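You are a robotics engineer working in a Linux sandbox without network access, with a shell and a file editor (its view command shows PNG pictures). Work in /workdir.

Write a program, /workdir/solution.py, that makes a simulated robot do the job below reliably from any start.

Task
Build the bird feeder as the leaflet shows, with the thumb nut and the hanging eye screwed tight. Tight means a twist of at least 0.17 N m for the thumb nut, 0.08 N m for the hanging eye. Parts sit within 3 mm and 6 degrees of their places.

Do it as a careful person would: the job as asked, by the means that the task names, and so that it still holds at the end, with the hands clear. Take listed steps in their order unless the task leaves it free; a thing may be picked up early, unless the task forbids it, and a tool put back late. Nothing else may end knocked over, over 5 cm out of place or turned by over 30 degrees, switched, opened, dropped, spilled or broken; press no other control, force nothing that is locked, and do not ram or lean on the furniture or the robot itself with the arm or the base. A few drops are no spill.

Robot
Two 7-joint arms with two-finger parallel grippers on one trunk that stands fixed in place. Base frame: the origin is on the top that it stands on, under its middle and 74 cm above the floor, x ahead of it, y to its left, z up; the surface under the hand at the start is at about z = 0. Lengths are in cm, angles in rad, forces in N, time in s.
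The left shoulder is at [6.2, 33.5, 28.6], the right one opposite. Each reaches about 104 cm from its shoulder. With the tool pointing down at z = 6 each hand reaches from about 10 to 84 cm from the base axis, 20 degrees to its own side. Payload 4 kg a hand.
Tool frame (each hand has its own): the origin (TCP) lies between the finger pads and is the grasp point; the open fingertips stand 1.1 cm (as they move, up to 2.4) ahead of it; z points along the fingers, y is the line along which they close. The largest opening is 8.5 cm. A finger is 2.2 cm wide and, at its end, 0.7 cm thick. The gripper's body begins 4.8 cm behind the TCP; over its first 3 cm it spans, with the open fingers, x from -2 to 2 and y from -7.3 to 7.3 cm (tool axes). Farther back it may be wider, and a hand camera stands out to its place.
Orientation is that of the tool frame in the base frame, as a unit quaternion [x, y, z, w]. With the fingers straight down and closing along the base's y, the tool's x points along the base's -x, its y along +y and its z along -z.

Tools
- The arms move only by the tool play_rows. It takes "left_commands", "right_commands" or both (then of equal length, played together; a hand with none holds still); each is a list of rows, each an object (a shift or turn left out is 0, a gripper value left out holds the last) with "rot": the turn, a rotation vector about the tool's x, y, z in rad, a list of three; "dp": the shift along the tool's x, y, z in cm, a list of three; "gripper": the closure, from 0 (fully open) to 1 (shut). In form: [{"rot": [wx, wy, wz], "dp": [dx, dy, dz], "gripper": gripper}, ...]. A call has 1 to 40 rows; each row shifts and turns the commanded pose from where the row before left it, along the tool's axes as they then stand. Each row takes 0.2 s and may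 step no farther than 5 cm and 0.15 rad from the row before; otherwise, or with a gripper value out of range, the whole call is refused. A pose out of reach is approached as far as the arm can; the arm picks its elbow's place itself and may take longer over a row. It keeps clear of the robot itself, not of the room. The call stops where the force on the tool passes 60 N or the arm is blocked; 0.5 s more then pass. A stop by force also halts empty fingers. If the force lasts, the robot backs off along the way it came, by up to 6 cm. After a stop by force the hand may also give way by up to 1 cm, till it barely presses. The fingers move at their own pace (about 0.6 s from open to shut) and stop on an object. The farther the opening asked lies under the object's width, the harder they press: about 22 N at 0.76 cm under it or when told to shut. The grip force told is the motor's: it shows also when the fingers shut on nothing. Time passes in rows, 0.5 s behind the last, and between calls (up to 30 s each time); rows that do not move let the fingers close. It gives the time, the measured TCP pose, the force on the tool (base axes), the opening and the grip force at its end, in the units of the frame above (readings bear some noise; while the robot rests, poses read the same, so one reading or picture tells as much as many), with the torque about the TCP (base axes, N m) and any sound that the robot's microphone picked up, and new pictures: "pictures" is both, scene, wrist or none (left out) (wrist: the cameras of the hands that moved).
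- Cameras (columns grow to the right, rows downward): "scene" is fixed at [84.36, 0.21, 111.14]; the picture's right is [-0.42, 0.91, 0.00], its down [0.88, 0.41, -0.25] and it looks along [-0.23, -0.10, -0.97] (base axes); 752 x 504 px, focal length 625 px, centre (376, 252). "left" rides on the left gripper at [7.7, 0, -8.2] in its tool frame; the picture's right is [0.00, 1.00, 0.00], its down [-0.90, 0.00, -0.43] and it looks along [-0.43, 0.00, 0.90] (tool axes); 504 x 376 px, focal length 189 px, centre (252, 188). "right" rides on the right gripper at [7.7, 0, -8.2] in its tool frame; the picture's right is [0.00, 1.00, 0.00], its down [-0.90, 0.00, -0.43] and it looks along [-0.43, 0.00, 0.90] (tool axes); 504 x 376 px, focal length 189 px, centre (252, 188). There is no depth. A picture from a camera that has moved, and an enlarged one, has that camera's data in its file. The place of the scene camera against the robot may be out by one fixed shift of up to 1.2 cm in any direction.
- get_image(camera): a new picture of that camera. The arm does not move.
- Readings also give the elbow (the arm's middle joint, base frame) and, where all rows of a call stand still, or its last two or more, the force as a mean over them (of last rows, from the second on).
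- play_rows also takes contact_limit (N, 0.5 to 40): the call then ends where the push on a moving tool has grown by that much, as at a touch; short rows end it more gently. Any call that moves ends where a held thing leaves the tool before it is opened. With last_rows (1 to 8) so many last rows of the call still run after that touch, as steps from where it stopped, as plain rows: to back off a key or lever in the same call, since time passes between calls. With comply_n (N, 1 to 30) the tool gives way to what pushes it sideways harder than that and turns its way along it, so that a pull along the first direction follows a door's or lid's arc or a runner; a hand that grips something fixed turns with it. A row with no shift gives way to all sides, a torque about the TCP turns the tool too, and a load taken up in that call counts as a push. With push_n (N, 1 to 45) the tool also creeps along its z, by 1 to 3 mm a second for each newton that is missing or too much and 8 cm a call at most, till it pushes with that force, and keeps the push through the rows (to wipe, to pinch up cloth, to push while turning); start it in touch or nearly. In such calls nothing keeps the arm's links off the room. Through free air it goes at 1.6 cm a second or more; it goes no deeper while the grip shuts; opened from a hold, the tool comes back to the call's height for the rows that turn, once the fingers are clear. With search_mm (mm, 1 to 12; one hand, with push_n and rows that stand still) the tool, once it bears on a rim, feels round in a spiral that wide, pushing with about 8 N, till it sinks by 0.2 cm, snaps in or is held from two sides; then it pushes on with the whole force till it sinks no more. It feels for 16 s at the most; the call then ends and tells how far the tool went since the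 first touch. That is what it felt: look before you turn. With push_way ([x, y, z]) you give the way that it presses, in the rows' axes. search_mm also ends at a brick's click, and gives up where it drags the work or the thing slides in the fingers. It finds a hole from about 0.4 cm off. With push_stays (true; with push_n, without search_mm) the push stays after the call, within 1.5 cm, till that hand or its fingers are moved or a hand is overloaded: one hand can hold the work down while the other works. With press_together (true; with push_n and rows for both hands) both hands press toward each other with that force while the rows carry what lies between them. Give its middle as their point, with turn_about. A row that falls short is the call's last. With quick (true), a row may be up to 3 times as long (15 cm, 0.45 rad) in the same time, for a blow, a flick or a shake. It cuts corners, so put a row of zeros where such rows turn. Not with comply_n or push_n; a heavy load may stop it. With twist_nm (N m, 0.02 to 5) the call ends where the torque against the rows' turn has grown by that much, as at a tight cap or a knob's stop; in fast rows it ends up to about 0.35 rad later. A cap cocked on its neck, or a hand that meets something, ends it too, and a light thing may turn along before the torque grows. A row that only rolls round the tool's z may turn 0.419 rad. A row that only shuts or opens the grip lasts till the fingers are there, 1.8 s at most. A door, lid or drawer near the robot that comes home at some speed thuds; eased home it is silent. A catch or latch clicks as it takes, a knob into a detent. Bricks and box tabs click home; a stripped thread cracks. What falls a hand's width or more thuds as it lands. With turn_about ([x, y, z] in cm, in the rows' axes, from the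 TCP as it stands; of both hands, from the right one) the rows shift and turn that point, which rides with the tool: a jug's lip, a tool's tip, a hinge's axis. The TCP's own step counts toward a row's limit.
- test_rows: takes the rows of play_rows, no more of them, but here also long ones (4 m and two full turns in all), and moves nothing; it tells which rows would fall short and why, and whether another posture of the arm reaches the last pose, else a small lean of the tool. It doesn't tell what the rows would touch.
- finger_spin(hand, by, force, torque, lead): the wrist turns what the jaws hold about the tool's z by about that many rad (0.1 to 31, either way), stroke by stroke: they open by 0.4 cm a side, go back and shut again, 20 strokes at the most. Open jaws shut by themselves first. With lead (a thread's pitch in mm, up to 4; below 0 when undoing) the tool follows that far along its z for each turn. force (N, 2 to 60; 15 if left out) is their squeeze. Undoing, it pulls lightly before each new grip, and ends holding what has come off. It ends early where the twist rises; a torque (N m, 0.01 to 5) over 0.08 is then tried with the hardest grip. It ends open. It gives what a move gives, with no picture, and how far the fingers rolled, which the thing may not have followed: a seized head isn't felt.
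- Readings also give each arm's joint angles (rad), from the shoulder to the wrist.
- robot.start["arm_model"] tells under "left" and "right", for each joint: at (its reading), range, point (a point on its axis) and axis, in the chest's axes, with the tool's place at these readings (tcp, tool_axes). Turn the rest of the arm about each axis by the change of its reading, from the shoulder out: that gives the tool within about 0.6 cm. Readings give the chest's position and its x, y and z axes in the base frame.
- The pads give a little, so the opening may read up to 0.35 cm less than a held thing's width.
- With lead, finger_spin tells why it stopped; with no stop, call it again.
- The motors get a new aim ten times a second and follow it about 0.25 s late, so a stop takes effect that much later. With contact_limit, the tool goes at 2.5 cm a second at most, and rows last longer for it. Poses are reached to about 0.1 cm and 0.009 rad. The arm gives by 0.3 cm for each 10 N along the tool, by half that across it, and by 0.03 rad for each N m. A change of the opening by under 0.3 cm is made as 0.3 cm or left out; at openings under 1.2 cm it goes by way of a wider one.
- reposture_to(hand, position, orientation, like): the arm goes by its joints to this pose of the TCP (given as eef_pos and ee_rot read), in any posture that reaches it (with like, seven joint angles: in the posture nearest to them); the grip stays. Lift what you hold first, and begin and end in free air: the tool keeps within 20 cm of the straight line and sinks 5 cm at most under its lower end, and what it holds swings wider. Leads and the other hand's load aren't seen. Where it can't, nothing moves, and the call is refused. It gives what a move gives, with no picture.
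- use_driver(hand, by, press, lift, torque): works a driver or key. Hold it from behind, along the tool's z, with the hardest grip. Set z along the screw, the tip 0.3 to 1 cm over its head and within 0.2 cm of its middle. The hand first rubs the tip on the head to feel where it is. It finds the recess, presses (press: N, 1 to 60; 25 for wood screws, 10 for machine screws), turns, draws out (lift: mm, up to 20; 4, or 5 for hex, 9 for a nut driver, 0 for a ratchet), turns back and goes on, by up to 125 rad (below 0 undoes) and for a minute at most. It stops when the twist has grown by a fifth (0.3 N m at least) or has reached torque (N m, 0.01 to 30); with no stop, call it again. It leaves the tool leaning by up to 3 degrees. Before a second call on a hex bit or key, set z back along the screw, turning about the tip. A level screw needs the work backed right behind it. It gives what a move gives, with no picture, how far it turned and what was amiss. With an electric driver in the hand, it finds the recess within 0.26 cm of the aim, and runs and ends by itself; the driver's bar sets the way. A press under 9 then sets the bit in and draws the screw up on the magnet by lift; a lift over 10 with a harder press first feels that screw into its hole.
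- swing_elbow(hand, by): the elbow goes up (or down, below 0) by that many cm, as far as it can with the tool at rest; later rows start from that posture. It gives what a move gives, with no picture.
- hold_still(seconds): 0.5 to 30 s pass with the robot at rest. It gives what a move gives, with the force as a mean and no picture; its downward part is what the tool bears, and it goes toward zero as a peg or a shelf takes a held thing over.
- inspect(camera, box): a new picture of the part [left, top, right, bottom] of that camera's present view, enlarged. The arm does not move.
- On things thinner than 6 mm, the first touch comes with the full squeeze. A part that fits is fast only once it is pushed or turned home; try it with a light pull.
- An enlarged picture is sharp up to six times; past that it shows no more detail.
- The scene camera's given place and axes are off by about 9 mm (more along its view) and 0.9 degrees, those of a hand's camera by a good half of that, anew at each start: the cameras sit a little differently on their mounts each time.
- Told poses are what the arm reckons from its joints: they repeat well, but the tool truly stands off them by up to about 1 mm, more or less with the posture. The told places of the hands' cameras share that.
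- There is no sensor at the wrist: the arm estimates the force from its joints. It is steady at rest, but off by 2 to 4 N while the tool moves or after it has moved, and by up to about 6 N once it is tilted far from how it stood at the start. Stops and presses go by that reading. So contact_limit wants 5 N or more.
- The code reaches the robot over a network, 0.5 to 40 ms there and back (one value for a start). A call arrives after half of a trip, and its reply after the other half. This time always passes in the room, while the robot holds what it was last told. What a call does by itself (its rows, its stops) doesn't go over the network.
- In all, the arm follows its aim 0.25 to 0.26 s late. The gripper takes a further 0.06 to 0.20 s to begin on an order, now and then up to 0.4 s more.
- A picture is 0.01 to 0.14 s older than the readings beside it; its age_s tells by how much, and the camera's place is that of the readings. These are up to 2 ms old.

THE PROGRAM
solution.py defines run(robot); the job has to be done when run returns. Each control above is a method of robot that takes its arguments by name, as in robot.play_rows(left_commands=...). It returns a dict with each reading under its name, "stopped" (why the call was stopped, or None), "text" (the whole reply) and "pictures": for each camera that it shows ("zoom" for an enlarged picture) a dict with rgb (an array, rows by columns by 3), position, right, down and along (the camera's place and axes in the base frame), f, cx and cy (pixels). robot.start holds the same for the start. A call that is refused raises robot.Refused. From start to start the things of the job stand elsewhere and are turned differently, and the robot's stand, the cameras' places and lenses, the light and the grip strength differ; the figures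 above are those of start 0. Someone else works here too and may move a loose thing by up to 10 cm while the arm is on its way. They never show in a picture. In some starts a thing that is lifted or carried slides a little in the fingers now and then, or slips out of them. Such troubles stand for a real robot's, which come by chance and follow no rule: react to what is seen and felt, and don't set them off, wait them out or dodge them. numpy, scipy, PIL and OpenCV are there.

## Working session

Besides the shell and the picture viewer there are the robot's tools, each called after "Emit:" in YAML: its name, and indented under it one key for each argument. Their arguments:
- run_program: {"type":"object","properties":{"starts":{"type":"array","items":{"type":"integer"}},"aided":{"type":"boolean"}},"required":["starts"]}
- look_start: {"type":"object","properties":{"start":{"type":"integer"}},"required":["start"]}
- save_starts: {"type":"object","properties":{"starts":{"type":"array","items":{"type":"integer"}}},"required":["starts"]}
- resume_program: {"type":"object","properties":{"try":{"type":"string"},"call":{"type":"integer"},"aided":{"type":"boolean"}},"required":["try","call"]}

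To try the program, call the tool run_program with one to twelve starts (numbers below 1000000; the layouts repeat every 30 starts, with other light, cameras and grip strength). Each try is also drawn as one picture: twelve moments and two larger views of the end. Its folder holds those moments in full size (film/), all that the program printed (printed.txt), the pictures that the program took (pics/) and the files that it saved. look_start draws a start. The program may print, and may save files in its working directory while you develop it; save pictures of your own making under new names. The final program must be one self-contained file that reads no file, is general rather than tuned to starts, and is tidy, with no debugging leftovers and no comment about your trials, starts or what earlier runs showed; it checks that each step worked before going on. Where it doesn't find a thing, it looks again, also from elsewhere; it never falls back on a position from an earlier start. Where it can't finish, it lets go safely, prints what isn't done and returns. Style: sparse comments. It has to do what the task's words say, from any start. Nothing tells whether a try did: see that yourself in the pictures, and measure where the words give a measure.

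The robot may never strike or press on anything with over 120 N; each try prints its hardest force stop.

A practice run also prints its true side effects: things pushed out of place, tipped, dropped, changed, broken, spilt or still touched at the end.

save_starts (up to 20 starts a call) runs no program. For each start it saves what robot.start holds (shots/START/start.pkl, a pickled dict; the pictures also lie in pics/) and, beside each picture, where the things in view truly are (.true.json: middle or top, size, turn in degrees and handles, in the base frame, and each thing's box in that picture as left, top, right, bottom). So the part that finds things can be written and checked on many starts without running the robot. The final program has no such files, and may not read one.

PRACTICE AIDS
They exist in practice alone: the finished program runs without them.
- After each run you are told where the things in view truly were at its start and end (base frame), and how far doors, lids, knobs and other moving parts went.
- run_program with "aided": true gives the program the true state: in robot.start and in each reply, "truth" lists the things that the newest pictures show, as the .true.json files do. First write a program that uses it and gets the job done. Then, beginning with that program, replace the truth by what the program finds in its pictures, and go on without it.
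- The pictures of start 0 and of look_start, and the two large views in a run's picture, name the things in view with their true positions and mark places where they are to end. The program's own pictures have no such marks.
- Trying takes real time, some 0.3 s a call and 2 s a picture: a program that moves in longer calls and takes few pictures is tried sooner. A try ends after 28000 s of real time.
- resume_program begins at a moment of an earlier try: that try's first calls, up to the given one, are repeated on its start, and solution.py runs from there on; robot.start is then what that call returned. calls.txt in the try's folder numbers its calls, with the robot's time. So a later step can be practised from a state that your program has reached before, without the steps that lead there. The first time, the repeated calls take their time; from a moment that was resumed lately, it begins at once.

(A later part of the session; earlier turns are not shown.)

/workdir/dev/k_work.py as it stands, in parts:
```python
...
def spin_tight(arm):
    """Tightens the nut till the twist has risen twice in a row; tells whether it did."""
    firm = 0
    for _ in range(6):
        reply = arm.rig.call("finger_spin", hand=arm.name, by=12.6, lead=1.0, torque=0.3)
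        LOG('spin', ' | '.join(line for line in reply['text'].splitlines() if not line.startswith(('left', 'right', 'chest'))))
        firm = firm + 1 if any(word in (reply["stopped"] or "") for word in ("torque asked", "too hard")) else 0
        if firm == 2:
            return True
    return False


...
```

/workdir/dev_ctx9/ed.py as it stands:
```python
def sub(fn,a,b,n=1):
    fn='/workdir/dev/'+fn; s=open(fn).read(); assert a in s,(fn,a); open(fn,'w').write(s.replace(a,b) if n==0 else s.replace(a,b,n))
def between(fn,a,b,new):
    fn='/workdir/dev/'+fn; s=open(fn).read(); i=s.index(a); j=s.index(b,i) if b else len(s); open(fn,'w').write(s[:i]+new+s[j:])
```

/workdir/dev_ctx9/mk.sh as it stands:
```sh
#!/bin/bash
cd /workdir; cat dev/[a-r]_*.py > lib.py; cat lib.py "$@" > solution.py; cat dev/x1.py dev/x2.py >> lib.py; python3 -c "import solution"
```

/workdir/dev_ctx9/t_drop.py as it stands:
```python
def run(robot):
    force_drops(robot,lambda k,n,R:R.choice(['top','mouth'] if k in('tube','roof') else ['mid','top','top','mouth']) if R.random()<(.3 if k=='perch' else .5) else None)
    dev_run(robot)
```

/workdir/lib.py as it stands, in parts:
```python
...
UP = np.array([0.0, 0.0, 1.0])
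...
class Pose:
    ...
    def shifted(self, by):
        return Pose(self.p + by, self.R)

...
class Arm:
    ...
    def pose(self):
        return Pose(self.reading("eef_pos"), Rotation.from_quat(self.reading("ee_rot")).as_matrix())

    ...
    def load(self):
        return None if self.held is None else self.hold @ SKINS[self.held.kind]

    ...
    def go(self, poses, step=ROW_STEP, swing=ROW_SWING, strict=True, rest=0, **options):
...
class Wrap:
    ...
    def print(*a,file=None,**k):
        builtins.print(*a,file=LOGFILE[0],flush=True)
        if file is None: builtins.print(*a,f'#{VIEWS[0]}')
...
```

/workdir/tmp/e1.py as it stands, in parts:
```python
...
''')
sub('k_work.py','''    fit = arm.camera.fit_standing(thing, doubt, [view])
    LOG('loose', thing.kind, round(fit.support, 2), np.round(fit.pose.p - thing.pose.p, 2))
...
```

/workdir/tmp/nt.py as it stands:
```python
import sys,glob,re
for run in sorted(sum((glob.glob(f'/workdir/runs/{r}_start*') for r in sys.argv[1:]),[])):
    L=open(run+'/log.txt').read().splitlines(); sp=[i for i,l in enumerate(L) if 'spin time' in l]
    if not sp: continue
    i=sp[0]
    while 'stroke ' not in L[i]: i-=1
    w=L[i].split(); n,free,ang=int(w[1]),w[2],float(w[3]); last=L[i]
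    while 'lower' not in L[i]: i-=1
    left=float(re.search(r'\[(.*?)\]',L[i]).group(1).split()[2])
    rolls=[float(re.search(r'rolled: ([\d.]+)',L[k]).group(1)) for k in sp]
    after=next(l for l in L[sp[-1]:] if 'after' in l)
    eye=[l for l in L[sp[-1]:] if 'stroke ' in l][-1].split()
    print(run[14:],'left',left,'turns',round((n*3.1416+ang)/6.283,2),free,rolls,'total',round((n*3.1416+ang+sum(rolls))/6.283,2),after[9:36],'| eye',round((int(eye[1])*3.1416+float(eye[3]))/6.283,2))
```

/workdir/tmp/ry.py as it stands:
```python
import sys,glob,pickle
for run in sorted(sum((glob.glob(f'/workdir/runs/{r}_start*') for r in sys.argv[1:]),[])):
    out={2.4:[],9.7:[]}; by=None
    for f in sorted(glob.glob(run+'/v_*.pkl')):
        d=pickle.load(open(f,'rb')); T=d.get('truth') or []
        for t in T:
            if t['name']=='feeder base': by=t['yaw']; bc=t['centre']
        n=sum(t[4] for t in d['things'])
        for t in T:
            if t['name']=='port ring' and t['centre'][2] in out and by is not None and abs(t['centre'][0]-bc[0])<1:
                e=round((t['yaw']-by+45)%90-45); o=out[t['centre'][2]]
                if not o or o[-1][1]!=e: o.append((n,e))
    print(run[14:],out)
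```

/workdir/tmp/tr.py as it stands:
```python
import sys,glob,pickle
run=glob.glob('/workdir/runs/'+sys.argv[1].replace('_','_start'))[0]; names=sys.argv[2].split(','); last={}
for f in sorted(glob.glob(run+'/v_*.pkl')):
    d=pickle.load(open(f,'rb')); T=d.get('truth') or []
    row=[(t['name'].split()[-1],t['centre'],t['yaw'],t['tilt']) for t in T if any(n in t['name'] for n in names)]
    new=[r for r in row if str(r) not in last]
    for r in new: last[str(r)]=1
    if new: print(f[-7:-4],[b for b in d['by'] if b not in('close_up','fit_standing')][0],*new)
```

Emit:
run_program:
  starts: [359,360,391,392,393,394,397,398,401,404]
  aided: true

```text
start 359: the program ran to its end; ended at 1076 s after 748 calls; force stops 0; side effects: none; picture: runs/041_start359/film.png
truly, at the start (base frame, cm): feeder base middle [23.1, 24.3, 11.3], turned -162.0 degrees; perch middle [47.9, 39.1, 2.3], turned -11.0 degrees; perch middle [27.7, 59.3, 2.3], turned 100.0 degrees; perch middle [19.6, 46.5, 2.3], turned -24.0 degrees; perch middle [22.8, 57.8, 2.3], turned -44.0 degrees; seed cone middle [16.4, 39.1, 1.4], turned -102.0 degrees; port ring middle [6.4, 17.3, 1.6], turned 23.0 degrees; seed tube middle [-2.5, 24.0, 2.8], turned -177.0 degrees; port ring middle [-11.4, 13.0, 1.6], turned -121.0 degrees; seed tube middle [10.9, 6.6, 2.8], turned -66.0 degrees; feeder roof middle [58.9, 50.7, 2.3], turned 165.0 degrees; thumb nut middle [10.5, 46.1, 0.8], turned 177.0 degrees; hanging eye middle [38.6, 66.1, 0.8], turned -91.0 degrees; perch holder middle [34.6, 43.1, 1.1], turned -135.0 degrees; leaflet middle [58.5, 17.0, 13.3], turned -132.0 degrees
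truly, at the end (base frame, cm): feeder base middle [23.1, 24.2, 11.3], turned -162.0 degrees; perch middle [17.6, 27.0, 3.1], turned 62.0 degrees; perch middle [25.9, 29.7, 3.1], turned -28.0 degrees; port ring middle [23.1, 24.2, 2.4], turned 17.0 degrees; feeder roof middle [23.1, 24.2, 17.7], turned -149.0 degrees; thumb nut middle [23.1, 24.2, 20.7], turned -100.0 degrees; hanging eye middle [23.1, 24.2, 23.8], turned -163.0 degrees
The feeder is built. #254

start 360: the program ran to its end; ended at 968 s after 677 calls; force stops 0; side effects: none; picture: runs/041_start360/film.png
truly, at the start (base frame, cm): feeder base middle [47.5, -17.2, 11.3], turned -43.0 degrees; perch middle [85.2, -30.1, 2.3], turned -78.0 degrees; perch middle [68.1, 5.2, 2.3], turned -7.0 degrees; perch middle [67.9, -30.4, 2.3], turned 50.0 degrees; perch middle [73.5, -0.9, 2.3], turned 155.0 degrees; seed cone middle [35.8, 0.7, 1.4], turned 155.0 degrees; port ring middle [66.7, -5.0, 1.6], turned -46.0 degrees; seed tube middle [33.3, 25.3, 2.8], turned 78.0 degrees; port ring middle [14.7, 11.9, 1.6], turned -95.0 degrees; seed tube middle [54.8, 14.9, 2.8], turned 122.0 degrees; feeder roof middle [80.5, -39.8, 2.3], turned -142.0 degrees; thumb nut middle [47.5, 9.7, 0.8], turned -28.0 degrees; hanging eye middle [57.3, -36.9, 0.8], turned -123.0 degrees; leaflet middle [38.5, -49.9, 13.3], turned 129.0 degrees; perch holder middle [64.3, -20.5, 1.1], turned 135.0 degrees
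truly, at the end (base frame, cm): feeder base middle [47.4, -17.1, 11.3], turned -47.0 degrees; perch middle [47.2, -23.3, 3.1], turned -2.0 degrees; perch middle [47.7, -10.9, 3.1], turned -2.0 degrees; perch middle [41.2, -16.9, 3.1], turned 88.0 degrees; perch middle [53.6, -17.4, 3.1], turned -92.0 degrees; seed cone middle [47.4, -17.1, 2.9], turned 138.0 degrees; port ring middle [47.4, -17.1, 2.4], turned -47.0 degrees; seed tube middle [47.4, -17.2, 6.0], turned 120.0 degrees; feeder roof middle [47.4, -17.1, 17.7], turned -175.0 degrees; thumb nut middle [47.4, -17.1, 20.7], turned -65.0 degrees; hanging eye middle [47.4, -17.1, 23.8], turned 148.0 degrees; leaflet middle [38.5, -49.9, 13.3], turned 129.0 degrees
Setback: the ring slipped out of the fingers. #123
The feeder is built. #250

start 391: the program ran to its end; ended at 1001 s after 674 calls; force stops 0; side effects: none; picture: runs/041_start391/film.png
truly, at the start (base frame, cm): feeder base middle [49.7, -10.1, 11.3], turned 140.0 degrees; perch middle [63.1, 0.8, 2.3], turned -61.0 degrees; perch middle [82.4, -33.8, 2.3], turned -155.0 degrees; perch middle [65.8, -20.3, 3.5], turned -144.0 degrees; perch middle [78.4, -12.9, 2.3], turned 132.0 degrees; seed cone middle [21.1, 0.9, 1.4], turned 28.0 degrees; port ring middle [33.1, 12.1, 1.6], turned -143.0 degrees; seed tube middle [43.7, -28.3, 2.8], turned 136.0 degrees; port ring middle [29.9, 23.3, 1.6], turned -75.0 degrees; seed tube middle [41.6, 6.1, 2.8], turned 128.0 degrees; feeder roof middle [64.9, -42.6, 2.3], turned -79.0 degrees; thumb nut middle [40.0, -2.0, 0.8], turned 122.0 degrees; hanging eye middle [73.9, -5.5, 0.8], turned 173.0 degrees; perch holder middle [62.1, -20.8, 1.1], turned 119.0 degrees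; leaflet middle [37.8, -47.8, 13.3], turned 126.0 degrees
truly, at the end (base frame, cm): feeder base middle [49.5, -10.2, 11.3], turned 130.0 degrees; perch middle [43.3, -9.7, 3.1], turned -95.0 degrees; perch middle [49.0, -16.4, 3.1], turned -4.0 degrees; perch middle [55.6, -10.7, 3.1], turned 86.0 degrees; perch middle [49.9, -4.1, 3.1], turned -5.0 degrees; port ring middle [49.4, -10.3, 2.4], turned -139.0 degrees; seed tube middle [49.5, -10.3, 6.0], turned 79.0 degrees; feeder roof middle [49.4, -10.3, 17.7], turned -84.0 degrees; thumb nut middle [49.5, -10.2, 20.7], turned 88.0 degrees; hanging eye middle [49.5, -10.2, 23.8], turned 161.0 degrees; leaflet middle [37.8, -47.8, 13.3], turned 126.0 degrees
The feeder is built. #228

start 392: the program ran to its end; ended at 946 s after 692 calls; force stops 0; side effects: none; picture: runs/041_start392/film.png
truly, at the start (base frame, cm): feeder base middle [52.8, 0.0, 11.3], turned -67.0 degrees; perch middle [41.6, -16.1, 2.3], turned 158.0 degrees; perch middle [52.5, -23.4, 2.3], turned 119.0 degrees; perch middle [45.5, -22.7, 2.3], turned -43.0 degrees; perch middle [80.4, -31.7, 2.3], turned 26.0 degrees; seed cone middle [27.1, -1.0, 1.4], turned 58.0 degrees; port ring middle [45.3, 13.9, 1.6], turned -49.0 degrees; seed tube middle [37.7, 21.0, 2.8], turned -168.0 degrees; port ring middle [23.2, 20.2, 1.6], turned 113.0 degrees; seed tube middle [28.3, 8.3, 2.8], turned 144.0 degrees; feeder roof middle [90.0, -24.9, 2.3], turned -143.0 degrees; thumb nut middle [48.0, 20.3, 0.8], turned 46.0 degrees; hanging eye middle [71.2, -4.2, 0.8], turned 45.0 degrees; leaflet middle [39.4, -47.3, 13.3], turned 116.0 degrees; perch holder middle [64.3, -20.5, 1.1], turned 135.0 degrees
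truly, at the end (base frame, cm): feeder base middle [52.8, 0.0, 11.3], turned -72.0 degrees; perch middle [55.7, 5.5, 3.1], turned 154.0 degrees; perch middle [58.3, -2.9, 3.1], turned 63.0 degrees; perch middle [50.0, -5.5, 3.1], turned 153.0 degrees; seed tube middle [52.8, 0.0, 13.3], turned -90.0 degrees; port ring middle [52.9, 0.0, 2.4], turned -162.0 degrees; feeder roof middle [52.8, -0.1, 17.7], turned -170.0 degrees; thumb nut middle [52.8, 0.0, 20.7], turned 31.0 degrees; hanging eye middle [52.8, 0.0, 23.8], turned 78.0 degrees; leaflet middle [39.4, -47.3, 13.3], turned 116.0 degrees
The feeder is built. #253

start 393: the program ran to its end; ended at 930 s after 643 calls; force stops 0; side effects: none; picture: runs/041_start393/film.png
truly, at the start (base frame, cm): feeder base middle [47.3, -4.4, 11.3], turned -56.0 degrees; perch middle [67.9, -10.3, 2.3], turned -130.0 degrees; perch middle [73.2, -40.8, 2.3], turned -137.0 degrees; perch middle [66.6, -29.7, 2.3], turned 136.0 degrees; perch middle [56.3, -25.9, 2.3], turned -73.0 degrees; seed cone middle [59.3, 8.1, 1.4], turned 108.0 degrees; port ring middle [44.9, 22.6, 1.6], turned 94.0 degrees; seed tube middle [22.1, -11.4, 2.8], turned -65.0 degrees; port ring middle [41.3, -23.6, 1.6], turned 92.0 degrees; seed tube middle [23.2, -0.3, 2.8], turned -78.0 degrees; feeder roof middle [84.4, -28.3, 2.3], turned 34.0 degrees; thumb nut middle [44.4, 11.1, 0.8], turned -175.0 degrees; hanging eye middle [57.4, -13.6, 0.8], turned 165.0 degrees; perch holder middle [65.2, -20.2, 1.1], turned 136.0 degrees; leaflet middle [57.2, -50.0, 13.3], turned 134.0 degrees
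truly, at the end (base frame, cm): feeder base middle [47.4, -4.4, 11.3], turned -56.0 degrees; perch middle [48.6, 1.7, 3.1], turned 169.0 degrees; perch middle [41.3, -3.2, 3.1], turned -101.0 degrees; perch middle [46.2, -10.5, 3.1], turned 168.0 degrees; perch middle [53.5, -5.5, 3.1], turned -101.0 degrees; seed tube middle [47.4, -4.3, 6.0], turned 30.0 degrees; port ring middle [47.4, -4.4, 2.4], turned -56.0 degrees; feeder roof middle [47.4, -4.4, 17.7], turned 38.0 degrees; thumb nut middle [47.4, -4.4, 20.7], turned 167.0 degrees; hanging eye middle [47.4, -4.4, 23.8], turned 79.0 degrees
The feeder is built. #241

start 394: the program ran to its end; ended at 1029 s after 661 calls; force stops 0; side effects: none; picture: runs/041_start394/film.png
truly, at the start (base frame, cm): feeder base middle [47.0, 20.4, 11.3], turned 0.0 degrees; perch middle [60.5, 8.8, 2.3], turned 15.0 degrees; perch middle [70.8, -5.2, 2.3], turned -152.0 degrees; perch middle [69.2, 0.4, 2.3], turned -132.0 degrees; perch middle [69.9, 10.9, 2.3], turned -33.0 degrees; seed cone middle [49.6, 33.9, 1.4], turned 41.0 degrees; port ring middle [64.3, 30.2, 1.6], turned 156.0 degrees; seed tube middle [25.8, 46.0, 2.8], turned 110.0 degrees; port ring middle [64.9, 43.8, 1.6], turned -40.0 degrees; seed tube middle [26.3, 32.6, 2.8], turned 143.0 degrees; feeder roof middle [55.1, -17.9, 2.3], turned 13.0 degrees; thumb nut middle [65.0, 21.7, 0.8], turned 154.0 degrees; hanging eye middle [69.5, -13.5, 0.8], turned 90.0 degrees; leaflet middle [21.6, -0.2, 13.3], turned 97.0 degrees; perch holder middle [51.0, 0.0, 1.1], turned 90.0 degrees
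truly, at the end (base frame, cm): feeder base middle [47.0, 20.4, 11.3], turned 0.0 degrees; perch middle [51.4, 16.0, 3.1], turned 44.0 degrees; perch middle [51.4, 24.8, 3.1], turned 135.0 degrees; perch middle [42.7, 24.8, 3.1], turned -135.0 degrees; perch middle [42.6, 16.0, 3.1], turned -45.0 degrees; port ring middle [47.0, 20.4, 2.4], turned 179.0 degrees; seed tube middle [47.0, 20.5, 13.3], turned 121.0 degrees; port ring middle [47.0, 20.5, 9.7], turned -101.0 degrees; seed tube middle [46.9, 20.5, 6.0], turned -155.0 degrees; feeder roof middle [47.0, 20.5, 17.7], turned -29.0 degrees; thumb nut middle [47.0, 20.4, 20.7], turned 125.0 degrees; hanging eye middle [47.0, 20.4, 23.8], turned -149.0 degrees
Setback: the eye slipped out of the fingers. #202
The feeder is built. #247

start 397: the program ran to its end; ended at 971 s after 666 calls; force stops 0; side effects: none; picture: runs/041_start397/film.png
truly, at the start (base frame, cm): feeder base middle [45.0, -9.9, 11.3], turned 59.0 degrees; perch middle [70.4, -29.6, 2.3], turned 70.0 degrees; perch middle [63.6, -0.2, 2.3], turned -57.0 degrees; perch middle [62.9, -28.6, 0.5], turned 18.0 degrees; perch middle [79.7, -25.0, 2.3], turned 148.0 degrees; seed cone middle [62.1, -6.5, 1.4], turned 165.0 degrees; port ring middle [55.7, 5.7, 1.6], turned 127.0 degrees; seed tube middle [23.0, 3.4, 2.8], turned 166.0 degrees; port ring middle [42.1, 16.5, 1.6], turned 41.0 degrees; seed tube middle [33.5, 25.4, 2.8], turned 10.0 degrees; feeder roof middle [62.8, -37.9, 2.3], turned -26.0 degrees; thumb nut middle [28.0, -4.8, 0.8], turned -105.0 degrees; hanging eye middle [75.6, -12.3, 0.8], turned -163.0 degrees; perch holder middle [54.6, -25.5, 1.1], turned 118.0 degrees; leaflet middle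 [43.8, -50.3, 13.3], turned 145.0 degrees
truly, at the end (base frame, cm): feeder base middle [45.0, -10.0, 11.3], turned 58.0 degrees; perch middle [51.1, -8.6, 3.1], turned -77.0 degrees; perch middle [43.6, -3.9, 3.1], turned -166.0 degrees; perch middle [39.0, -11.4, 3.1], turned 103.0 degrees; perch middle [46.4, -16.0, 3.1], turned -165.0 degrees; seed cone middle [45.0, -9.9, 2.9], turned 141.0 degrees; port ring middle [45.1, -9.9, 2.4], turned 148.0 degrees; seed tube middle [45.1, -9.9, 6.0], turned -121.0 degrees; port ring middle [45.0, -10.0, 9.7], turned 57.0 degrees; feeder roof middle [45.1, -9.9, 17.7], turned -28.0 degrees; thumb nut middle [45.0, -10.0, 20.7], turned -128.0 degrees; hanging eye middle [45.0, -10.0, 23.8], turned 133.0 degrees; leaflet middle [43.8, -50.3, 13.3], turned 145.0 degrees
The feeder is built. #254

start 398: the program ran to its end; ended at 1025 s after 695 calls; force stops 0; side effects: none; picture: runs/041_start398/film.png
truly, at the start (base frame, cm): feeder base middle [56.0, -9.4, 11.3], turned 172.0 degrees; perch middle [41.2, -1.4, 2.3], turned 94.0 degrees; perch middle [67.4, -9.1, 2.3], turned -95.0 degrees; perch middle [37.1, -2.7, 2.3], turned -108.0 degrees; perch middle [42.2, -25.2, 2.3], turned 157.0 degrees; seed cone middle [58.8, -23.5, 1.4], turned -11.0 degrees; port ring middle [50.0, -23.9, 1.6], turned -19.0 degrees; seed tube middle [72.9, -0.2, 2.8], turned 139.0 degrees; port ring middle [92.8, -22.1, 1.6], turned 162.0 degrees; seed tube middle [69.9, -30.5, 2.8], turned 164.0 degrees; feeder roof middle [23.3, -9.9, 2.3], turned -112.0 degrees; thumb nut middle [66.6, -22.8, 0.8], turned 114.0 degrees; hanging eye middle [35.2, -31.4, 0.8], turned -47.0 degrees; leaflet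 middle [40.6, 15.7, 13.3], turned -8.0 degrees; perch holder middle [35.0, -16.0, 1.1], turned 0.0 degrees
truly, at the end (base frame, cm): feeder base middle [56.0, -9.4, 11.3], turned 171.0 degrees; perch middle [61.1, -5.8, 3.1], turned 126.0 degrees; perch middle [51.0, -13.0, 3.1], turned -54.0 degrees; perch middle [59.7, -14.5, 3.1], turned -145.0 degrees; perch middle [52.5, -4.4, 3.1], turned -145.0 degrees; seed cone middle [56.0, -9.3, 2.9], turned -21.0 degrees; port ring middle [56.1, -9.5, 9.7], turned -7.0 degrees; seed tube middle [56.0, -9.5, 6.0], turned 144.0 degrees; port ring middle [56.0, -9.4, 2.4], turned 81.0 degrees; feeder roof middle [56.0, -9.5, 17.7], turned 14.0 degrees; thumb nut middle [56.0, -9.4, 20.7], turned 94.0 degrees; hanging eye middle [56.0, -9.4, 23.8], turned 156.0 degrees
The feeder is built. #243

start 401: the program ran to its end; ended at 943 s after 654 calls; force stops 0; side effects: none; picture: runs/041_start401/film.png
truly, at the start (base frame, cm): feeder base middle [44.0, 2.9, 11.3], turned 129.0 degrees; perch middle [75.7, -8.3, 2.3], turned 38.0 degrees; perch middle [46.8, 18.4, 2.3], turned 48.0 degrees; perch middle [69.5, -4.7, 2.3], turned -66.0 degrees; perch middle [24.6, -5.1, 2.3], turned 55.0 degrees; seed cone middle [55.5, -4.3, 1.4], turned -42.0 degrees; port ring middle [41.7, 21.8, 1.6], turned -48.0 degrees; seed tube middle [14.0, 22.4, 2.8], turned 124.0 degrees; port ring middle [32.0, 12.7, 1.6], turned 99.0 degrees; seed tube middle [33.2, 26.5, 2.8], turned 131.0 degrees; feeder roof middle [72.6, -23.3, 2.3], turned 51.0 degrees; thumb nut middle [22.1, 14.3, 0.8], turned -85.0 degrees; hanging eye middle [48.8, -25.5, 0.8], turned 15.0 degrees; perch holder middle [57.3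, -13.4, 1.1], turned 135.0 degrees; leaflet middle [39.2, -44.2, 13.3], turned 127.0 degrees
truly, at the end (base frame, cm): feeder base middle [44.0, 2.8, 11.3], turned 129.0 degrees; perch middle [43.4, -3.4, 3.1], turned 174.0 degrees; perch middle [44.7, 9.0, 3.1], turned 174.0 degrees; perch middle [37.8, 3.5, 3.1], turned -96.0 degrees; perch middle [50.2, 2.1, 3.1], turned 84.0 degrees; seed cone middle [44.1, 2.7, 2.9], turned -43.0 degrees; port ring middle [44.0, 2.8, 9.7], turned -50.0 degrees; seed tube middle [44.1, 2.7, 13.3], turned 94.0 degrees; port ring middle [44.0, 2.8, 2.4], turned 39.0 degrees; seed tube middle [44.0, 2.8, 6.0], turned 80.0 degrees; feeder roof middle [44.0, 2.8, 17.7], turned 46.0 degrees; thumb nut middle [44.0, 2.8, 20.7], turned -112.0 degrees; hanging eye middle [44.0, 2.8, 23.8], turned 53.0 degrees; leaflet middle [39.2, -44.2, 13.3], turned 127.0 degrees
Setback: the nut slipped out of the fingers. #189
The feeder is built. #235

start 404: the program ran to its end; ended at 1001 s after 680 calls; force stops 0; side effects: none; picture: runs/041_start404/film.png
truly, at the start (base frame, cm): feeder base middle [50.3, -1.8, 11.3], turned -62.0 degrees; perch middle [35.7, -20.0, 2.3], turned -73.0 degrees; perch middle [81.0, -22.8, 2.3], turned 170.0 degrees; perch middle [70.1, -31.7, 2.3], turned 121.0 degrees; perch middle [61.7, -26.9, 2.3], turned -133.0 degrees; seed cone middle [35.6, 22.9, 1.4], turned 2.0 degrees; port ring middle [40.8, 12.0, 1.6], turned 143.0 degrees; seed tube middle [31.4, 10.2, 2.8], turned 42.0 degrees; port ring middle [25.7, -12.5, 1.6], turned 114.0 degrees; seed tube middle [20.5, 6.9, 2.8], turned 76.0 degrees; feeder roof middle [61.3, -42.5, 2.3], turned -131.0 degrees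; thumb nut middle [12.7, -2.3, 0.8], turned 73.0 degrees; hanging eye middle [42.0, -30.0, 0.8], turned 144.0 degrees; leaflet middle [31.9, -49.0, 13.3], turned 148.0 degrees; perch holder middle [57.3, -20.5, 1.1], turned 135.0 degrees
truly, at the end (base frame, cm): feeder base middle [50.3, -1.7, 11.3], turned -64.0 degrees; perch middle [52.3, 4.1, 3.1], turned 161.0 degrees; perch middle [48.3, -7.6, 3.1], turned 159.0 degrees; perch middle [56.2, -3.8, 3.1], turned 72.0 degrees; feeder roof middle [50.3, -1.7, 17.7], turned -136.0 degrees; thumb nut middle [50.3, -1.7, 20.7], turned 43.0 degrees; hanging eye middle [50.3, -1.7, 23.8], turned -35.0 degrees; leaflet middle [31.9, -49.0, 13.3], turned 148.0 degrees
Setback: the cone is not where it was. #103
The feeder is built. #241
```

```bash
cd /workdir && python3 tmp/ry.py 041; python3 tmp/ry.py 040; python3 tmp/nt.py 041; python3 tmp/tr.py 041_394 ring,tube,roof,nut | cut -c1-220 | tail -32
```

```text
041_start359 {2.4: [(5, -1)], 9.7: [(7, 0)]}
041_start360 {2.4: [(5, 0)], 9.7: [(7, -1)]}
041_start391 {2.4: [(5, 0), (7, 1), (11, 0), (12, 1)], 9.7: [(7, 0), (12, 1)]}
041_start392 {2.4: [(5, 0)], 9.7: [(7, 0), (7, -1)]}
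041_start393 {2.4: [(5, 1), (6, 0)], 9.7: [(7, 0)]}
041_start394 {2.4: [(5, 0), (11, -1)], 9.7: [(7, 0), (11, -10), (12, -11)]}
041_start397 {2.4: [(5, 0)], 9.7: [(7, 0)]}
041_start398 {2.4: [(5, 1), (12, 0)], 9.7: [(7, 1), (8, 3), (12, 2)]}
041_start401 {2.4: [(5, 0)], 9.7: [(7, 1)]}
041_start404 {2.4: [(5, 1), (5, 0), (7, 1)], 9.7: [(7, 0)]}
040_start359 {2.4: [], 9.7: []}
040_start360 {2.4: [(5, 0)], 9.7: [(7, 1)]}
040_start366 {2.4: [(5, 0)], 9.7: [(7, -1), (11, 0)]}
040_start375 {2.4: [(5, -2), (12, -1)], 9.7: [(7, 0)]}
040_start378 {2.4: [(5, -1)], 9.7: [(7, -1)]}
040_start382 {2.4: [(5, 0)], 9.7: [(7, 1), (8, 0)]}
040_start384 {2.4: [(5, -1)], 9.7: [(7, 0), (11, -1)]}
040_start387 {2.4: [(5, 0)], 9.7: [(7, 0)]}
040_start388 {2.4: [(5, -1)], 9.7: [(7, -1)]}
040_start419 {2.4: [(5, 0)], 9.7: [(7, 0), (8, -1)]}
041_start359 left 0.35 turns 5.97 False [0.017, 0.017] total 5.98 0.76 [-0.03  0.02  0.04] 0. | eye 4.0
041_start360 left 0.58 turns 6.0 True [0.192, 0.035] total 6.04 0.81 [ 0.01 -0.02 -0.1 ] 0. | eye 4.01
041_start391 left 0.59 turns 6.0 True [0.035, 0.017] total 6.01 0.75 [ 0.   -0.   -0.13] 0. | eye 4.01
041_start392 left 0.59 turns 6.0 True [0.785, 0.035] total 6.13 0.76 [-0.01  0.02 -0.15] 0. | eye 4.01
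041_start393 left 0.55 turns 3.3 False [12.601, 4.922, 0.035] total 6.1 0.79 [-0.03  0.    0.05] 0. | eye 4.0
041_start394 left 0.57 turns 1.14 False [12.601, 12.601, 5.288, 0.785] total 6.12 0.77 [-0.    0.02 -0.13] 0. | eye 3.98
041_start397 left 0.58 turns 3.56 False [12.601, 2.653, 0.035] total 5.99 0.8 [-0.06  0.02 -0.05] 0.0 | eye 4.0
041_start398 left 0.67 turns 6.0 True [0.035, 0.017] total 6.01 0.81 [ 0.01  0.04 -0.08] 0. | eye 4.0
041_start401 left 0.56 turns 6.0 True [0.332, 0.035] total 6.06 0.71 [-0.02 -0.02 -0.1 ] 0. | eye 4.01
041_start404 left 0.52 turns 4.65 False [8.657, 0.017] total 6.04 0.79 [ 0.01 -0.03  0.  ] 0. | eye 4.0
134 fit_held ('tube', [26.4, 32.6, 9.7], 143.0, 0)
135 line_up ('tube', [47.0, 20.5, 32.3], -144.0, 0)
137 fit_held ('tube', [46.9, 20.5, 27.7], -144.0, 0)
139 fit_held ('tube', [47.0, 20.4, 6.1], -144.0, 0)
140 seat_part ('tube', [47.0, 20.4, 6.1], -145.0, 0)
150 grasp ('ring', [64.8, 43.6, 1.6], -41.0, 0)
151 fit_held ('ring', [64.8, 43.7, 8.6], -41.0, 0)
152 line_up ('ring', [47.0, 20.4, 31.1], -89.0, 5)
154 fit_held ('ring', [47.0, 20.4, 26.6], -89.0, 5)
155 line_up ('ring', [47.0, 20.4, 26.7], -89.0, 5)
156 fit_held ('ring', [47.0, 20.6, 9.7], -90.0, 1) ('tube', [47.0, 20.5, 6.0], -145.0, 0)
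157 seat_part ('ring', [47.0, 20.6, 9.7], -90.0, 0) ('tube', [47.0, 20.5, 6.1], -145.0, 0)
161 grasp ('tube', [25.8, 46.1, 2.8], 110.0, 0)
162 fit_held ('tube', [25.8, 46.1, 9.8], 110.0, 0)
163 line_up ('tube', [47.0, 20.6, 32.2], 140.0, 0)
165 fit_held ('tube', [47.0, 20.5, 27.8], 140.0, 0)
167 fit_held ('tube', [47.1, 20.4, 13.4], 140.0, 0) ('ring', [47.1, 20.4, 9.7], -90.0, 0)
174 grasp ('roof', [55.2, -17.9, 2.3], 13.0, 0)
175 fit_held ('roof', [55.1, -17.9, 9.4], 13.0, 0)
176 line_up ('roof', [49.0, 13.1, 33.9], 13.0, 1)
178 fit_held ('roof', [47.0, 20.5, 27.3], 13.0, 1)
179 fit_held ('roof', [47.0, 20.4, 23.2], 13.0, 0)
180 fit_held ('roof', [47.0, 20.5, 17.7], 13.0, 0)
181 seat_part ('tube', [47.1, 20.4, 13.3], 140.0, 0) ('roof', [47.0, 20.5, 17.6], 13.0, 0)
188 grasp ('nut', [64.9, 21.7, 0.8], 155.0, 0)
189 fit_held ('nut', [64.9, 21.7, 7.7], 155.0, 0)
190 line_up ('nut', [47.1, 20.5, 30.2], 155.0, 0)
192 fit_held ('nut', [47.1, 20.5, 25.7], 155.0, 0)
194 fit_held ('nut', [47.0, 20.5, 21.6], 155.0, 0)
195 screw ('ring', [47.0, 20.4, 2.4], 179.0, 0) ('ring', [47.0, 20.5, 9.7], -100.0, 0) ('tube', [46.9, 20.5, 6.0], -155.0, 0) ('roof', [47.0, 20.5, 17.7], -29.0, 0) ('nut', [47.0, 20.4, 20.7], 125.0, 0)
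222 check_surroundings ('tube', [47.0, 20.4, 13.3], 121.0, 0)
246 screw ('ring', [47.0, 20.5, 9.7], -101.0, 0)
```

```bash
cd /workdir && cat tmp/ry.py; cat > tmp/drag.py <<'E'
import sys,glob,pickle,re
for d in sorted(sum((glob.glob(f'/workdir/runs/{r}_*') for r in sys.argv[1:]),[])):
    last={}; out=None; before=None
    for f in sorted(glob.glob(d+'/v_*.pkl'))[150:]:
        v=pickle.load(open(f,'rb'))
        if v['by'][0]=='screw' or v['by'][1]=='screw': before=before or dict(last)
        for t in v['truth'] or []:
            last[t['name'].split()[-1]+(str(round(t['centre'][2])) if t['name'] in('port ring','seed tube') else '')]=t['yaw']
        if before:
            w=lambda a:(a+180)%360-180
            b=w(last['base']-before['base'])
            log=open(d+'/log.txt').read()
            print(d[-12:],'base',b,{k:w(last[k]-before[k]-b) for k in('ring2','tube6','ring10','tube13','roof') if k in before},'z',round(v['tool'][0][2]-6,2),re.findall(r'rolled: ([\d.]+)',log)); break
E
python3 tmp/drag.py 038 039 040 041 | sed "s/'//g; s/\.0,/,/g"
```

```text
import sys,glob,pickle
for run in sorted(sum((glob.glob(f'/workdir/runs/{r}_start*') for r in sys.argv[1:]),[])):
    out={2.4:[],9.7:[]}; by=None
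    for f in sorted(glob.glob(run+'/v_*.pkl')):
        d=pickle.load(open(f,'rb')); T=d.get('truth') or []
        for t in T:
            if t['name']=='feeder base': by=t['yaw']; bc=t['centre']
        n=sum(t[4] for t in d['things'])
        for t in T:
            if t['name']=='port ring' and t['centre'][2] in out and by is not None and abs(t['centre'][0]-bc[0])<1:
                e=round((t['yaw']-by+45)%90-45); o=out[t['centre'][2]]
                if not o or o[-1][1]!=e: o.append((n,e))
    print(run[14:],out)
038_start301 base 0.0 {ring2: 0, tube6: 0, ring10: 0, tube13: 0, roof: -1.0} z 22.53 [0.192, 0.035]
038_start302 base 0.0 {ring2: 0, tube6: 0, ring10: 0, tube13: 0, roof: 0.0} z 22.56 [12.2, 0.035]
038_start303 base 0.0 {ring2: -1, tube6: 0, ring10: 0, tube13: 0, roof: -1.0} z 22.34 [12.601, 12.601, 9.407, 6.283]
038_start304 base 0.0 {ring2: 0, tube6: 0, ring10: 0, tube13: 0, roof: 0.0} z 22.59 [0.367, 0.017]
038_start308 base -1.0 {ring2: 1, tube6: 1, ring10: 1, tube13: 1, roof: 1.0} z 22.35 [12.601, 12.601, 5.917, 0.017]
038_start311 base 0.0 {ring2: 0, tube6: 0, ring10: 0, tube13: -1, roof: -1.0} z 22.57 [0.192, 0.017]
038_start316 base 0.0 {ring2: 0, tube6: 0, ring10: 0, tube13: 0, roof: 0.0} z 22.49 [2.374, 0.035]
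038_start321 base 0.0 {ring2: 0, tube6: 0, ring10: 0, tube13: 0, roof: 0.0} z 22.52 [12.601, 12.601, 1.623, 0.017]
038_start329 base -1.0 {ring2: 1, tube6: 1, ring10: 1, tube13: 0, roof: -1.0} z 22.52 [0.96, 0.035]
038_start337 base 0.0 {ring2: 0, tube6: 0, ring10: 0, tube13: 0, roof: 0.0} z 22.47 [12.601, 12.601, 10.734, 0.017]
039_start335 base -1.0 {ring2: 1, tube6: 1, ring10: 1, tube13: 1, roof: 1.0} z 22.39 [12.601, 12.601, 9.006, 0.035]
039_start339 base 0.0 {ring2: 0, tube6: 0, ring10: 0, tube13: 0, roof: 0.0} z 22.35 [12.601, 12.601, 9.215, 0.035]
039_start340 base 0.0 {ring2: 0, tube6: 0, ring10: 0, tube13: 0, roof: 0.0} z 22.35 [12.601, 9.163, 0.017]
039_start342 base 0.0 {ring2: -1, tube6: 0, ring10: -1, tube13: -1, roof: -1.0} z 22.51 [0.192, 0.035]
039_start343 base 0.0 {ring2: 0, tube6: 0, ring10: 0, tube13: 0, roof: 0.0} z 22.57 [0.035, 0.017]
039_start346 base 0.0 {ring2: 0, tube6: 0, ring10: 0, tube13: 0, roof: -1.0} z 22.51 [12.601, 3.368, 0.035]
039_start347 base 0.0 {ring2: 0, tube6: 0, ring10: 0, tube13: 0, roof: 0.0} z 22.68 [0.367, 0.035]
039_start355 base 0.0 {ring2: 0, tube6: 0, ring10: 0, tube13: 0, roof: 0.0} z 22.78 [12.601, 12.601, 11.17, 0.035]
039_start389 base -1.0 {ring2: 0, tube6: 1, ring10: 1, tube13: 0, roof: 1.0} z 22.47 [0.035, 0.017]
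040_start366 base -1.0 {ring2: 0, tube6: 1, ring10: 1, tube13: 1, roof: 1.0} z 22.56 [12.601, 12.601, 0.192, 0.017]
040_start375 base 0.0 {ring2: 0, tube6: 0, ring10: 0, tube13: 0, roof: 0.0} z 22.53 [0.017, 0.785]
040_start378 base 0.0 {ring2: 0, tube6: 0, ring10: 0, tube13: 0, roof: 0.0} z 22.49 [12.601, 12.601, 3.107, 0.017]
040_start382 base 0.0 {ring2: 0, tube6: 0, ring10: 0, tube13: 0, roof: 0.0} z 22.73 [0.035, 0.017]
040_start384 base -2.0 {ring2: 0, tube6: 0, ring10: -1, tube13: 0, roof: -1.0} z 21.65 [0.035, 0.768, 0, 0, 0, 0, 0.035, 3.84]
040_start387 base 0.0 {ring2: 0, tube6: 0, ring10: 0, tube13: 0, roof: 0.0} z 22.57 [0.192, 0.017]
040_start388 base 0.0 {ring2: 0, tube6: 0, ring10: 0, tube13: 0, roof: 0.0} z 22.56 [12.601, 8.779, 0.035]
040_start419 base 0.0 {ring2: 0, tube6: 0, ring10: 0, tube13: 0, roof: 0.0} z 22.53 [0.017, 0.035]
041_start359 base 0.0 {ring2: 0, tube6: 0, ring10: 0, tube13: 0, roof: 0.0} z 22.48 [0.017, 0.017]
041_start360 base 0.0 {ring2: 0, tube6: 0, ring10: 0, tube13: 0, roof: 0.0} z 22.59 [0.192, 0.035]
041_start391 base 0.0 {ring2: -1, tube6: 0, ring10: 0, tube13: 0, roof: 0.0} z 22.62 [0.035, 0.017]
041_start392 base 0.0 {ring2: 0, tube6: 0, ring10: 0, tube13: 0, roof: 0.0} z 22.46 [0.785, 0.035]
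041_start393 base 0.0 {ring2: 0, tube6: 0, ring10: 0, tube13: 0, roof: 0.0} z 22.38 [12.601, 4.922, 0.035]
041_start394 base 0.0 {ring2: -1, tube6: -10, ring10: -10, tube13: 0, roof: -42.0} z 22.36 [12.601, 12.601, 5.288, 0.785]
041_start397 base 0.0 {ring2: 0, tube6: 0, ring10: 0, tube13: 0, roof: 0.0} z 22.29 [12.601, 2.653, 0.035]
041_start398 base 0.0 {ring2: 0, tube6: 0, ring10: 0, tube13: 0, roof: 0.0} z 22.57 [0.035, 0.017]
041_start401 base 0.0 {ring2: 0, tube6: 0, ring10: 0, tube13: 0, roof: 0.0} z 22.55 [0.332, 0.035]
041_start404 base 0.0 {ring2: 0, tube6: 0, ring10: 0, tube13: 0, roof: 0.0} z 22.48 [8.657, 0.017]
```

```bash
cd /workdir && python3 tmp/nt.py 030 031 032 033 034 035 036 037 038 040 2>&1 | cut -c1-110 | sed 's/left [-0-9.]* //; s/ 0\.[0-9]* \[.*//' ; grep "spin time" runs/041_start394/log.txt runs/038_start303/log.txt runs/040_start375/log.txt runs/041_start392/log.txt| cut -c1-120; python3 tmp/tr.py 041_394 nut | tail -3; python3 tmp/tr.py 038_303 nut | tail -3;  python3 tmp/tr.py 040_375 nut | tail -4; python3 tmp/tr.py 041_392 nut | tail -4
```

```text
036_start0 turns 6.0 True [0.192, 0.035] total 6.04
036_start10 turns 6.0 False [0.035, 0.192] total 6.03
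036_start12 turns 1.77 False [12.601, 12.601, 1.536, 0.017] total 6.03
036_start15 turns 6.0 True [0.017, 0.035] total 6.01
036_start17 turns 6.0 False [0.035, 9.093] total 7.45
036_start18 turns 6.0 True [0.035, 0.035] total 6.01
036_start5 turns 6.0 True [0.96, 0.035] total 6.16
037_start14 turns 6.0 True [0.035, 0.017] total 6.01
037_start19 turns 6.0 False [0.035, 0.017] total 6.01
037_start20 turns 6.0 True [0.035, 0.017] total 6.01
037_start23 turns 6.0 True [0.035, 0.017] total 6.01
037_start24 turns 6.0 True [0.035, 0.017] total 6.01
037_start26 turns 2.16 False [12.601, 12.182, 0.017] total 6.11
037_start27 turns 4.61 False [8.098, 0.785] total 6.02
037_start28 turns 6.0 True [0.192, 0.017] total 6.03
038_start301 turns 6.0 True [0.192, 0.035] total 6.04
038_start302 turns 4.09 False [12.2, 0.035] total 6.04
038_start303 turns 0.59 False [12.601, 12.601, 9.407, 6.283] total 7.1
038_start304 turns 6.0 True [0.367, 0.017] total 6.06
038_start308 turns 1.06 False [12.601, 12.601, 5.917, 0.017] total 6.01
038_start311 turns 6.0 True [0.192, 0.017] total 6.03
038_start316 turns 5.71 False [2.374, 0.035] total 6.09
038_start321 turns 1.8 False [12.601, 12.601, 1.623, 0.017] total 6.07
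038_start329 turns 6.0 True [0.96, 0.035] total 6.16
038_start337 turns 0.3 False [12.601, 12.601, 10.734, 0.017] total 6.02
040_start366 turns 1.96 False [12.601, 12.601, 0.192, 0.017] total 6.01
040_start375 turns 6.0 True [0.017, 0.785] total 6.13
040_start378 turns 1.56 False [12.601, 12.601, 3.107, 0.017] total 6.07
040_start382 turns 6.0 True [0.035, 0.017] total 6.01
040_start384 turns 6.0 True [0.035, 0.768, 0.0, 0.0, 0.0, 0.0, 0.035, 3.84] total 6.74
040_start387 turns 6.0 True [0.192, 0.017] total 6.03
040_start388 turns 2.63 False [12.601, 8.779, 0.035] total 6.04
040_start419 turns 5.98 False [0.017, 0.035] total 5.99
runs/041_start394/log.txt:   spin time: 632.9 | fingers rolled: 12.601 | strokes: 5 #194
runs/041_start394/log.txt:   spin time: 691.5 | fingers rolled: 12.601 | strokes: 6 #194
runs/041_start394/log.txt:   spin time: 732.1 | fingers rolled: 5.288 | strokes: 5 | stopped: the twist at the wrist ros
runs/041_start394/log.txt:   spin time: 747.0 | fingers rolled: 0.785 | strokes: 2 | stopped: the twist at the wrist ros
runs/038_start303/log.txt:   spin time: 578.7 | fingers rolled: 12.601 | strokes: 5 #195
runs/038_start303/log.txt:   spin time: 637.0 | fingers rolled: 12.601 | strokes: 6 #195
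runs/038_start303/log.txt:   spin time: 690.4 | fingers rolled: 9.407 | strokes: 6 | stopped: the twist at the wrist ros
runs/038_start303/log.txt:   spin time: 737.0 | fingers rolled: 6.283 | strokes: 5 | stopped: the twist at the wrist ros
runs/040_start375/log.txt:   spin time: 848.4 | fingers rolled: 0.017 | strokes: 2 | stopped: the twist at the wrist ros
runs/040_start375/log.txt:   spin time: 863.0 | fingers rolled: 0.785 | strokes: 2 | stopped: the twist at the wrist ros
runs/041_start392/log.txt:   spin time: 728.6 | fingers rolled: 0.785 | strokes: 2 | stopped: the twist at the wrist ros
runs/041_start392/log.txt:   spin time: 739.6 | fingers rolled: 0.035 | strokes: 2 | stopped: the twist at the wrist ros
192 fit_held ('nut', [47.1, 20.5, 25.7], 155.0, 0)
194 fit_held ('nut', [47.0, 20.5, 21.6], 155.0, 0)
195 screw ('nut', [47.0, 20.4, 20.7], 125.0, 0)
195 fit_held ('nut', [47.2, -4.4, 22.0], -170.0, 1)
196 screw ('nut', [47.3, -4.4, 20.7], 168.0, 0)
232 screw ('nut', [47.3, -4.5, 20.7], 168.0, 0)
239 fit_held ('nut', [48.6, 1.3, 25.7], 54.0, 1)
241 fit_held ('nut', [48.6, 1.5, 21.6], 54.0, 1)
242 screw ('nut', [48.6, 1.6, 20.7], 28.0, 0)
271 screw ('nut', [48.7, 1.3, 20.7], 18.0, 0)
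211 fit_held ('nut', [52.6, -0.1, 25.8], 54.0, 1)
213 fit_held ('nut', [52.8, 0.0, 21.6], 54.0, 1)
214 screw ('nut', [52.8, 0.0, 20.7], 36.0, 0)
252 screw ('nut', [52.8, 0.0, 20.7], 31.0, 0)
```

```bash
cd /workdir && sed -i "s/for k in('ring2','tube6','ring10','tube13','roof')/for k in('roof','nut')/" tmp/drag.py && python3 tmp/drag.py 036 037 038 039 040 041 | sed "s/'//g; s/\.0,/,/g; s/base.*{//; s/_start/ /; s/12.601, //g" | awk '{printf "%s;  ", $0} NR%2==0{print ""}'; grep -h "stroke 11\|stroke 1[0-9] False" runs/041*/log.txt | cut -c1-120
```

```text
s/036 0 roof: 0, nut: -24.0} z 22.61 [0.192, 0.035];  /036 10 roof: 1, nut: -30.0} z 22.55 [0.035, 0.192];  
/036 12 roof: 0, nut: -23.0} z 22.38 [1.536, 0.017];  /036 15 roof: 1, nut: -34.0} z 22.59 [0.017, 0.035];  
/036 17 roof: -1, nut: -23.0} z 22.33 [0.035, 9.093];  /036 18 roof: 0, nut: -20.0} z 22.5 [0.035, 0.035];  
s/036 5 roof: 1, nut: -26.0} z 22.42 [0.96, 0.035];  /037 14 roof: 1, nut: -22.0} z 22.69 [0.035, 0.017];  
/037 19 roof: 0, nut: -23.0} z 22.57 [0.035, 0.017];  /037 20 roof: 0, nut: -18.0} z 22.56 [0.035, 0.017];  
/037 23 roof: 1, nut: -22.0} z 22.64 [0.035, 0.017];  /037 24 roof: 0, nut: -30.0} z 22.59 [0.035, 0.017];  
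/037 26 roof: 0, nut: -26.0} z 22.46 [12.182, 0.017];  /037 27 roof: -4, nut: -22.0} z 22.35 [8.098, 0.785];  
/037 28 roof: -1, nut: -23.0} z 22.48 [0.192, 0.017];  038 301 roof: -1, nut: -26.0} z 22.53 [0.192, 0.035];  
038 302 roof: 0, nut: -21.0} z 22.56 [12.2, 0.035];  038 303 roof: -1, nut: -22.0} z 22.34 [9.407, 6.283];  
038 304 roof: 0, nut: -20.0} z 22.59 [0.367, 0.017];  038 308 roof: 1, nut: -36.0} z 22.35 [5.917, 0.017];  
038 311 roof: -1, nut: -27.0} z 22.57 [0.192, 0.017];  038 316 roof: 0, nut: -22.0} z 22.49 [2.374, 0.035];  
038 321 roof: 0, nut: -23.0} z 22.52 [1.623, 0.017];  038 329 roof: -1, nut: -25.0} z 22.52 [0.96, 0.035];  
038 337 roof: 0, nut: -25.0} z 22.47 [10.734, 0.017];  039 335 roof: 1, nut: -21.0} z 22.39 [9.006, 0.035];  
039 339 roof: 0, nut: -22.0} z 22.35 [9.215, 0.035];  039 340 roof: 0, nut: -18.0} z 22.35 [9.163, 0.017];  
039 342 roof: -1, nut: -13.0} z 22.51 [0.192, 0.035];  039 343 roof: 0, nut: -22.0} z 22.57 [0.035, 0.017];  
039 346 roof: -1, nut: -26.0} z 22.51 [3.368, 0.035];  039 347 roof: 0, nut: -21.0} z 22.68 [0.367, 0.035];  
039 355 roof: 0, nut: -17.0} z 22.78 [11.17, 0.035];  039 389 roof: 1, nut: -26.0} z 22.47 [0.035, 0.017];  
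040 366 roof: 1, nut: -23.0} z 22.56 [0.192, 0.017];  040 375 roof: 0, nut: -26.0} z 22.53 [0.017, 0.785];  
040 378 roof: 0, nut: -28.0} z 22.49 [3.107, 0.017];  040 382 roof: 0, nut: -21.0} z 22.73 [0.035, 0.017];  
040 384 roof: -1, nut: -20.0} z 21.65 [0.035, 0.768, 0, 0, 0, 0, 0.035, 3.84];  040 387 roof: 0, nut: -27.0} z 22.57 [0.192, 0.017];  
040 388 roof: 0, nut: -19.0} z 22.56 [8.779, 0.035];  040 419 roof: 0, nut: -21.0} z 22.53 [0.017, 0.035];  
041 359 roof: 0, nut: -23.0} z 22.48 [0.017, 0.017];  041 360 roof: 0, nut: -26.0} z 22.59 [0.192, 0.035];  
041 391 roof: 0, nut: -19.0} z 22.62 [0.035, 0.017];  041 392 roof: 0, nut: -18.0} z 22.46 [0.785, 0.035];  
041 393 roof: 0, nut: -24.0} z 22.38 [4.922, 0.035];  041 394 roof: -42, nut: -30.0} z 22.36 [5.288, 0.785];  
041 397 roof: 0, nut: -21.0} z 22.29 [2.653, 0.035];  041 398 roof: 0, nut: -24.0} z 22.57 [0.035, 0.017];  
041 401 roof: 0, nut: -23.0} z 22.55 [0.332, 0.035];  041 404 roof: 0, nut: -25.0} z 22.48 [8.657, 0.017];  
   stroke 11 False 2.95 [-0.27 -0.1  -0.88] 2.29 F[-1.5  2.  -1.4] M[-0.34 -0.26 -0.02] #227
   stroke 11 True 3.14 [-0.   -0.   -0.53] 2.27 F[3.3 1.4 0.7] M[-0.15  0.05  0.1 ] #209
   stroke 11 True 3.14 [-0.02  0.06 -0.69] 2.3 F[0.4 2.2 0.5] M[-0.41 -0.02  0.24] #197
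   stroke 11 True 3.14 [ 0.27  0.01 -0.51] 2.48 F[-1.   0.8  0. ] M[ 0.23 -0.3   0.14] #213
   stroke 11 True 3.14 [-0.02  0.02 -0.61] 2.32 F[ 0.4  1.8 -0.8] M[-0.23 -0.16  0.24] #198
   stroke 11 True 3.14 [ 0.08  0.08 -0.48] 2.32 F[0.9 1.8 0. ] M[-0.03 -0.23  0.07] #204
```

```bash
cd /workdir && python3 - <<'E'
import sys; sys.path.insert(0,'/workdir/dev')
from ed import *
sub('k_work.py','''    """Tightens the nut till the twist has risen twice in a row; tells whether it did."""
    firm = 0
''','''    """Tightens the nut, with the fingertips well off the roof, till the twist has risen twice in a row; tells whether it did."""
    arm.go([arm.pose.shifted(0.15 * UP)])
    firm = 0
''')
E
bash dev/mk.sh dev/x1.py dev/x2.py dev/x3.py dev/t_drop.py
```

```text
(no output)
```

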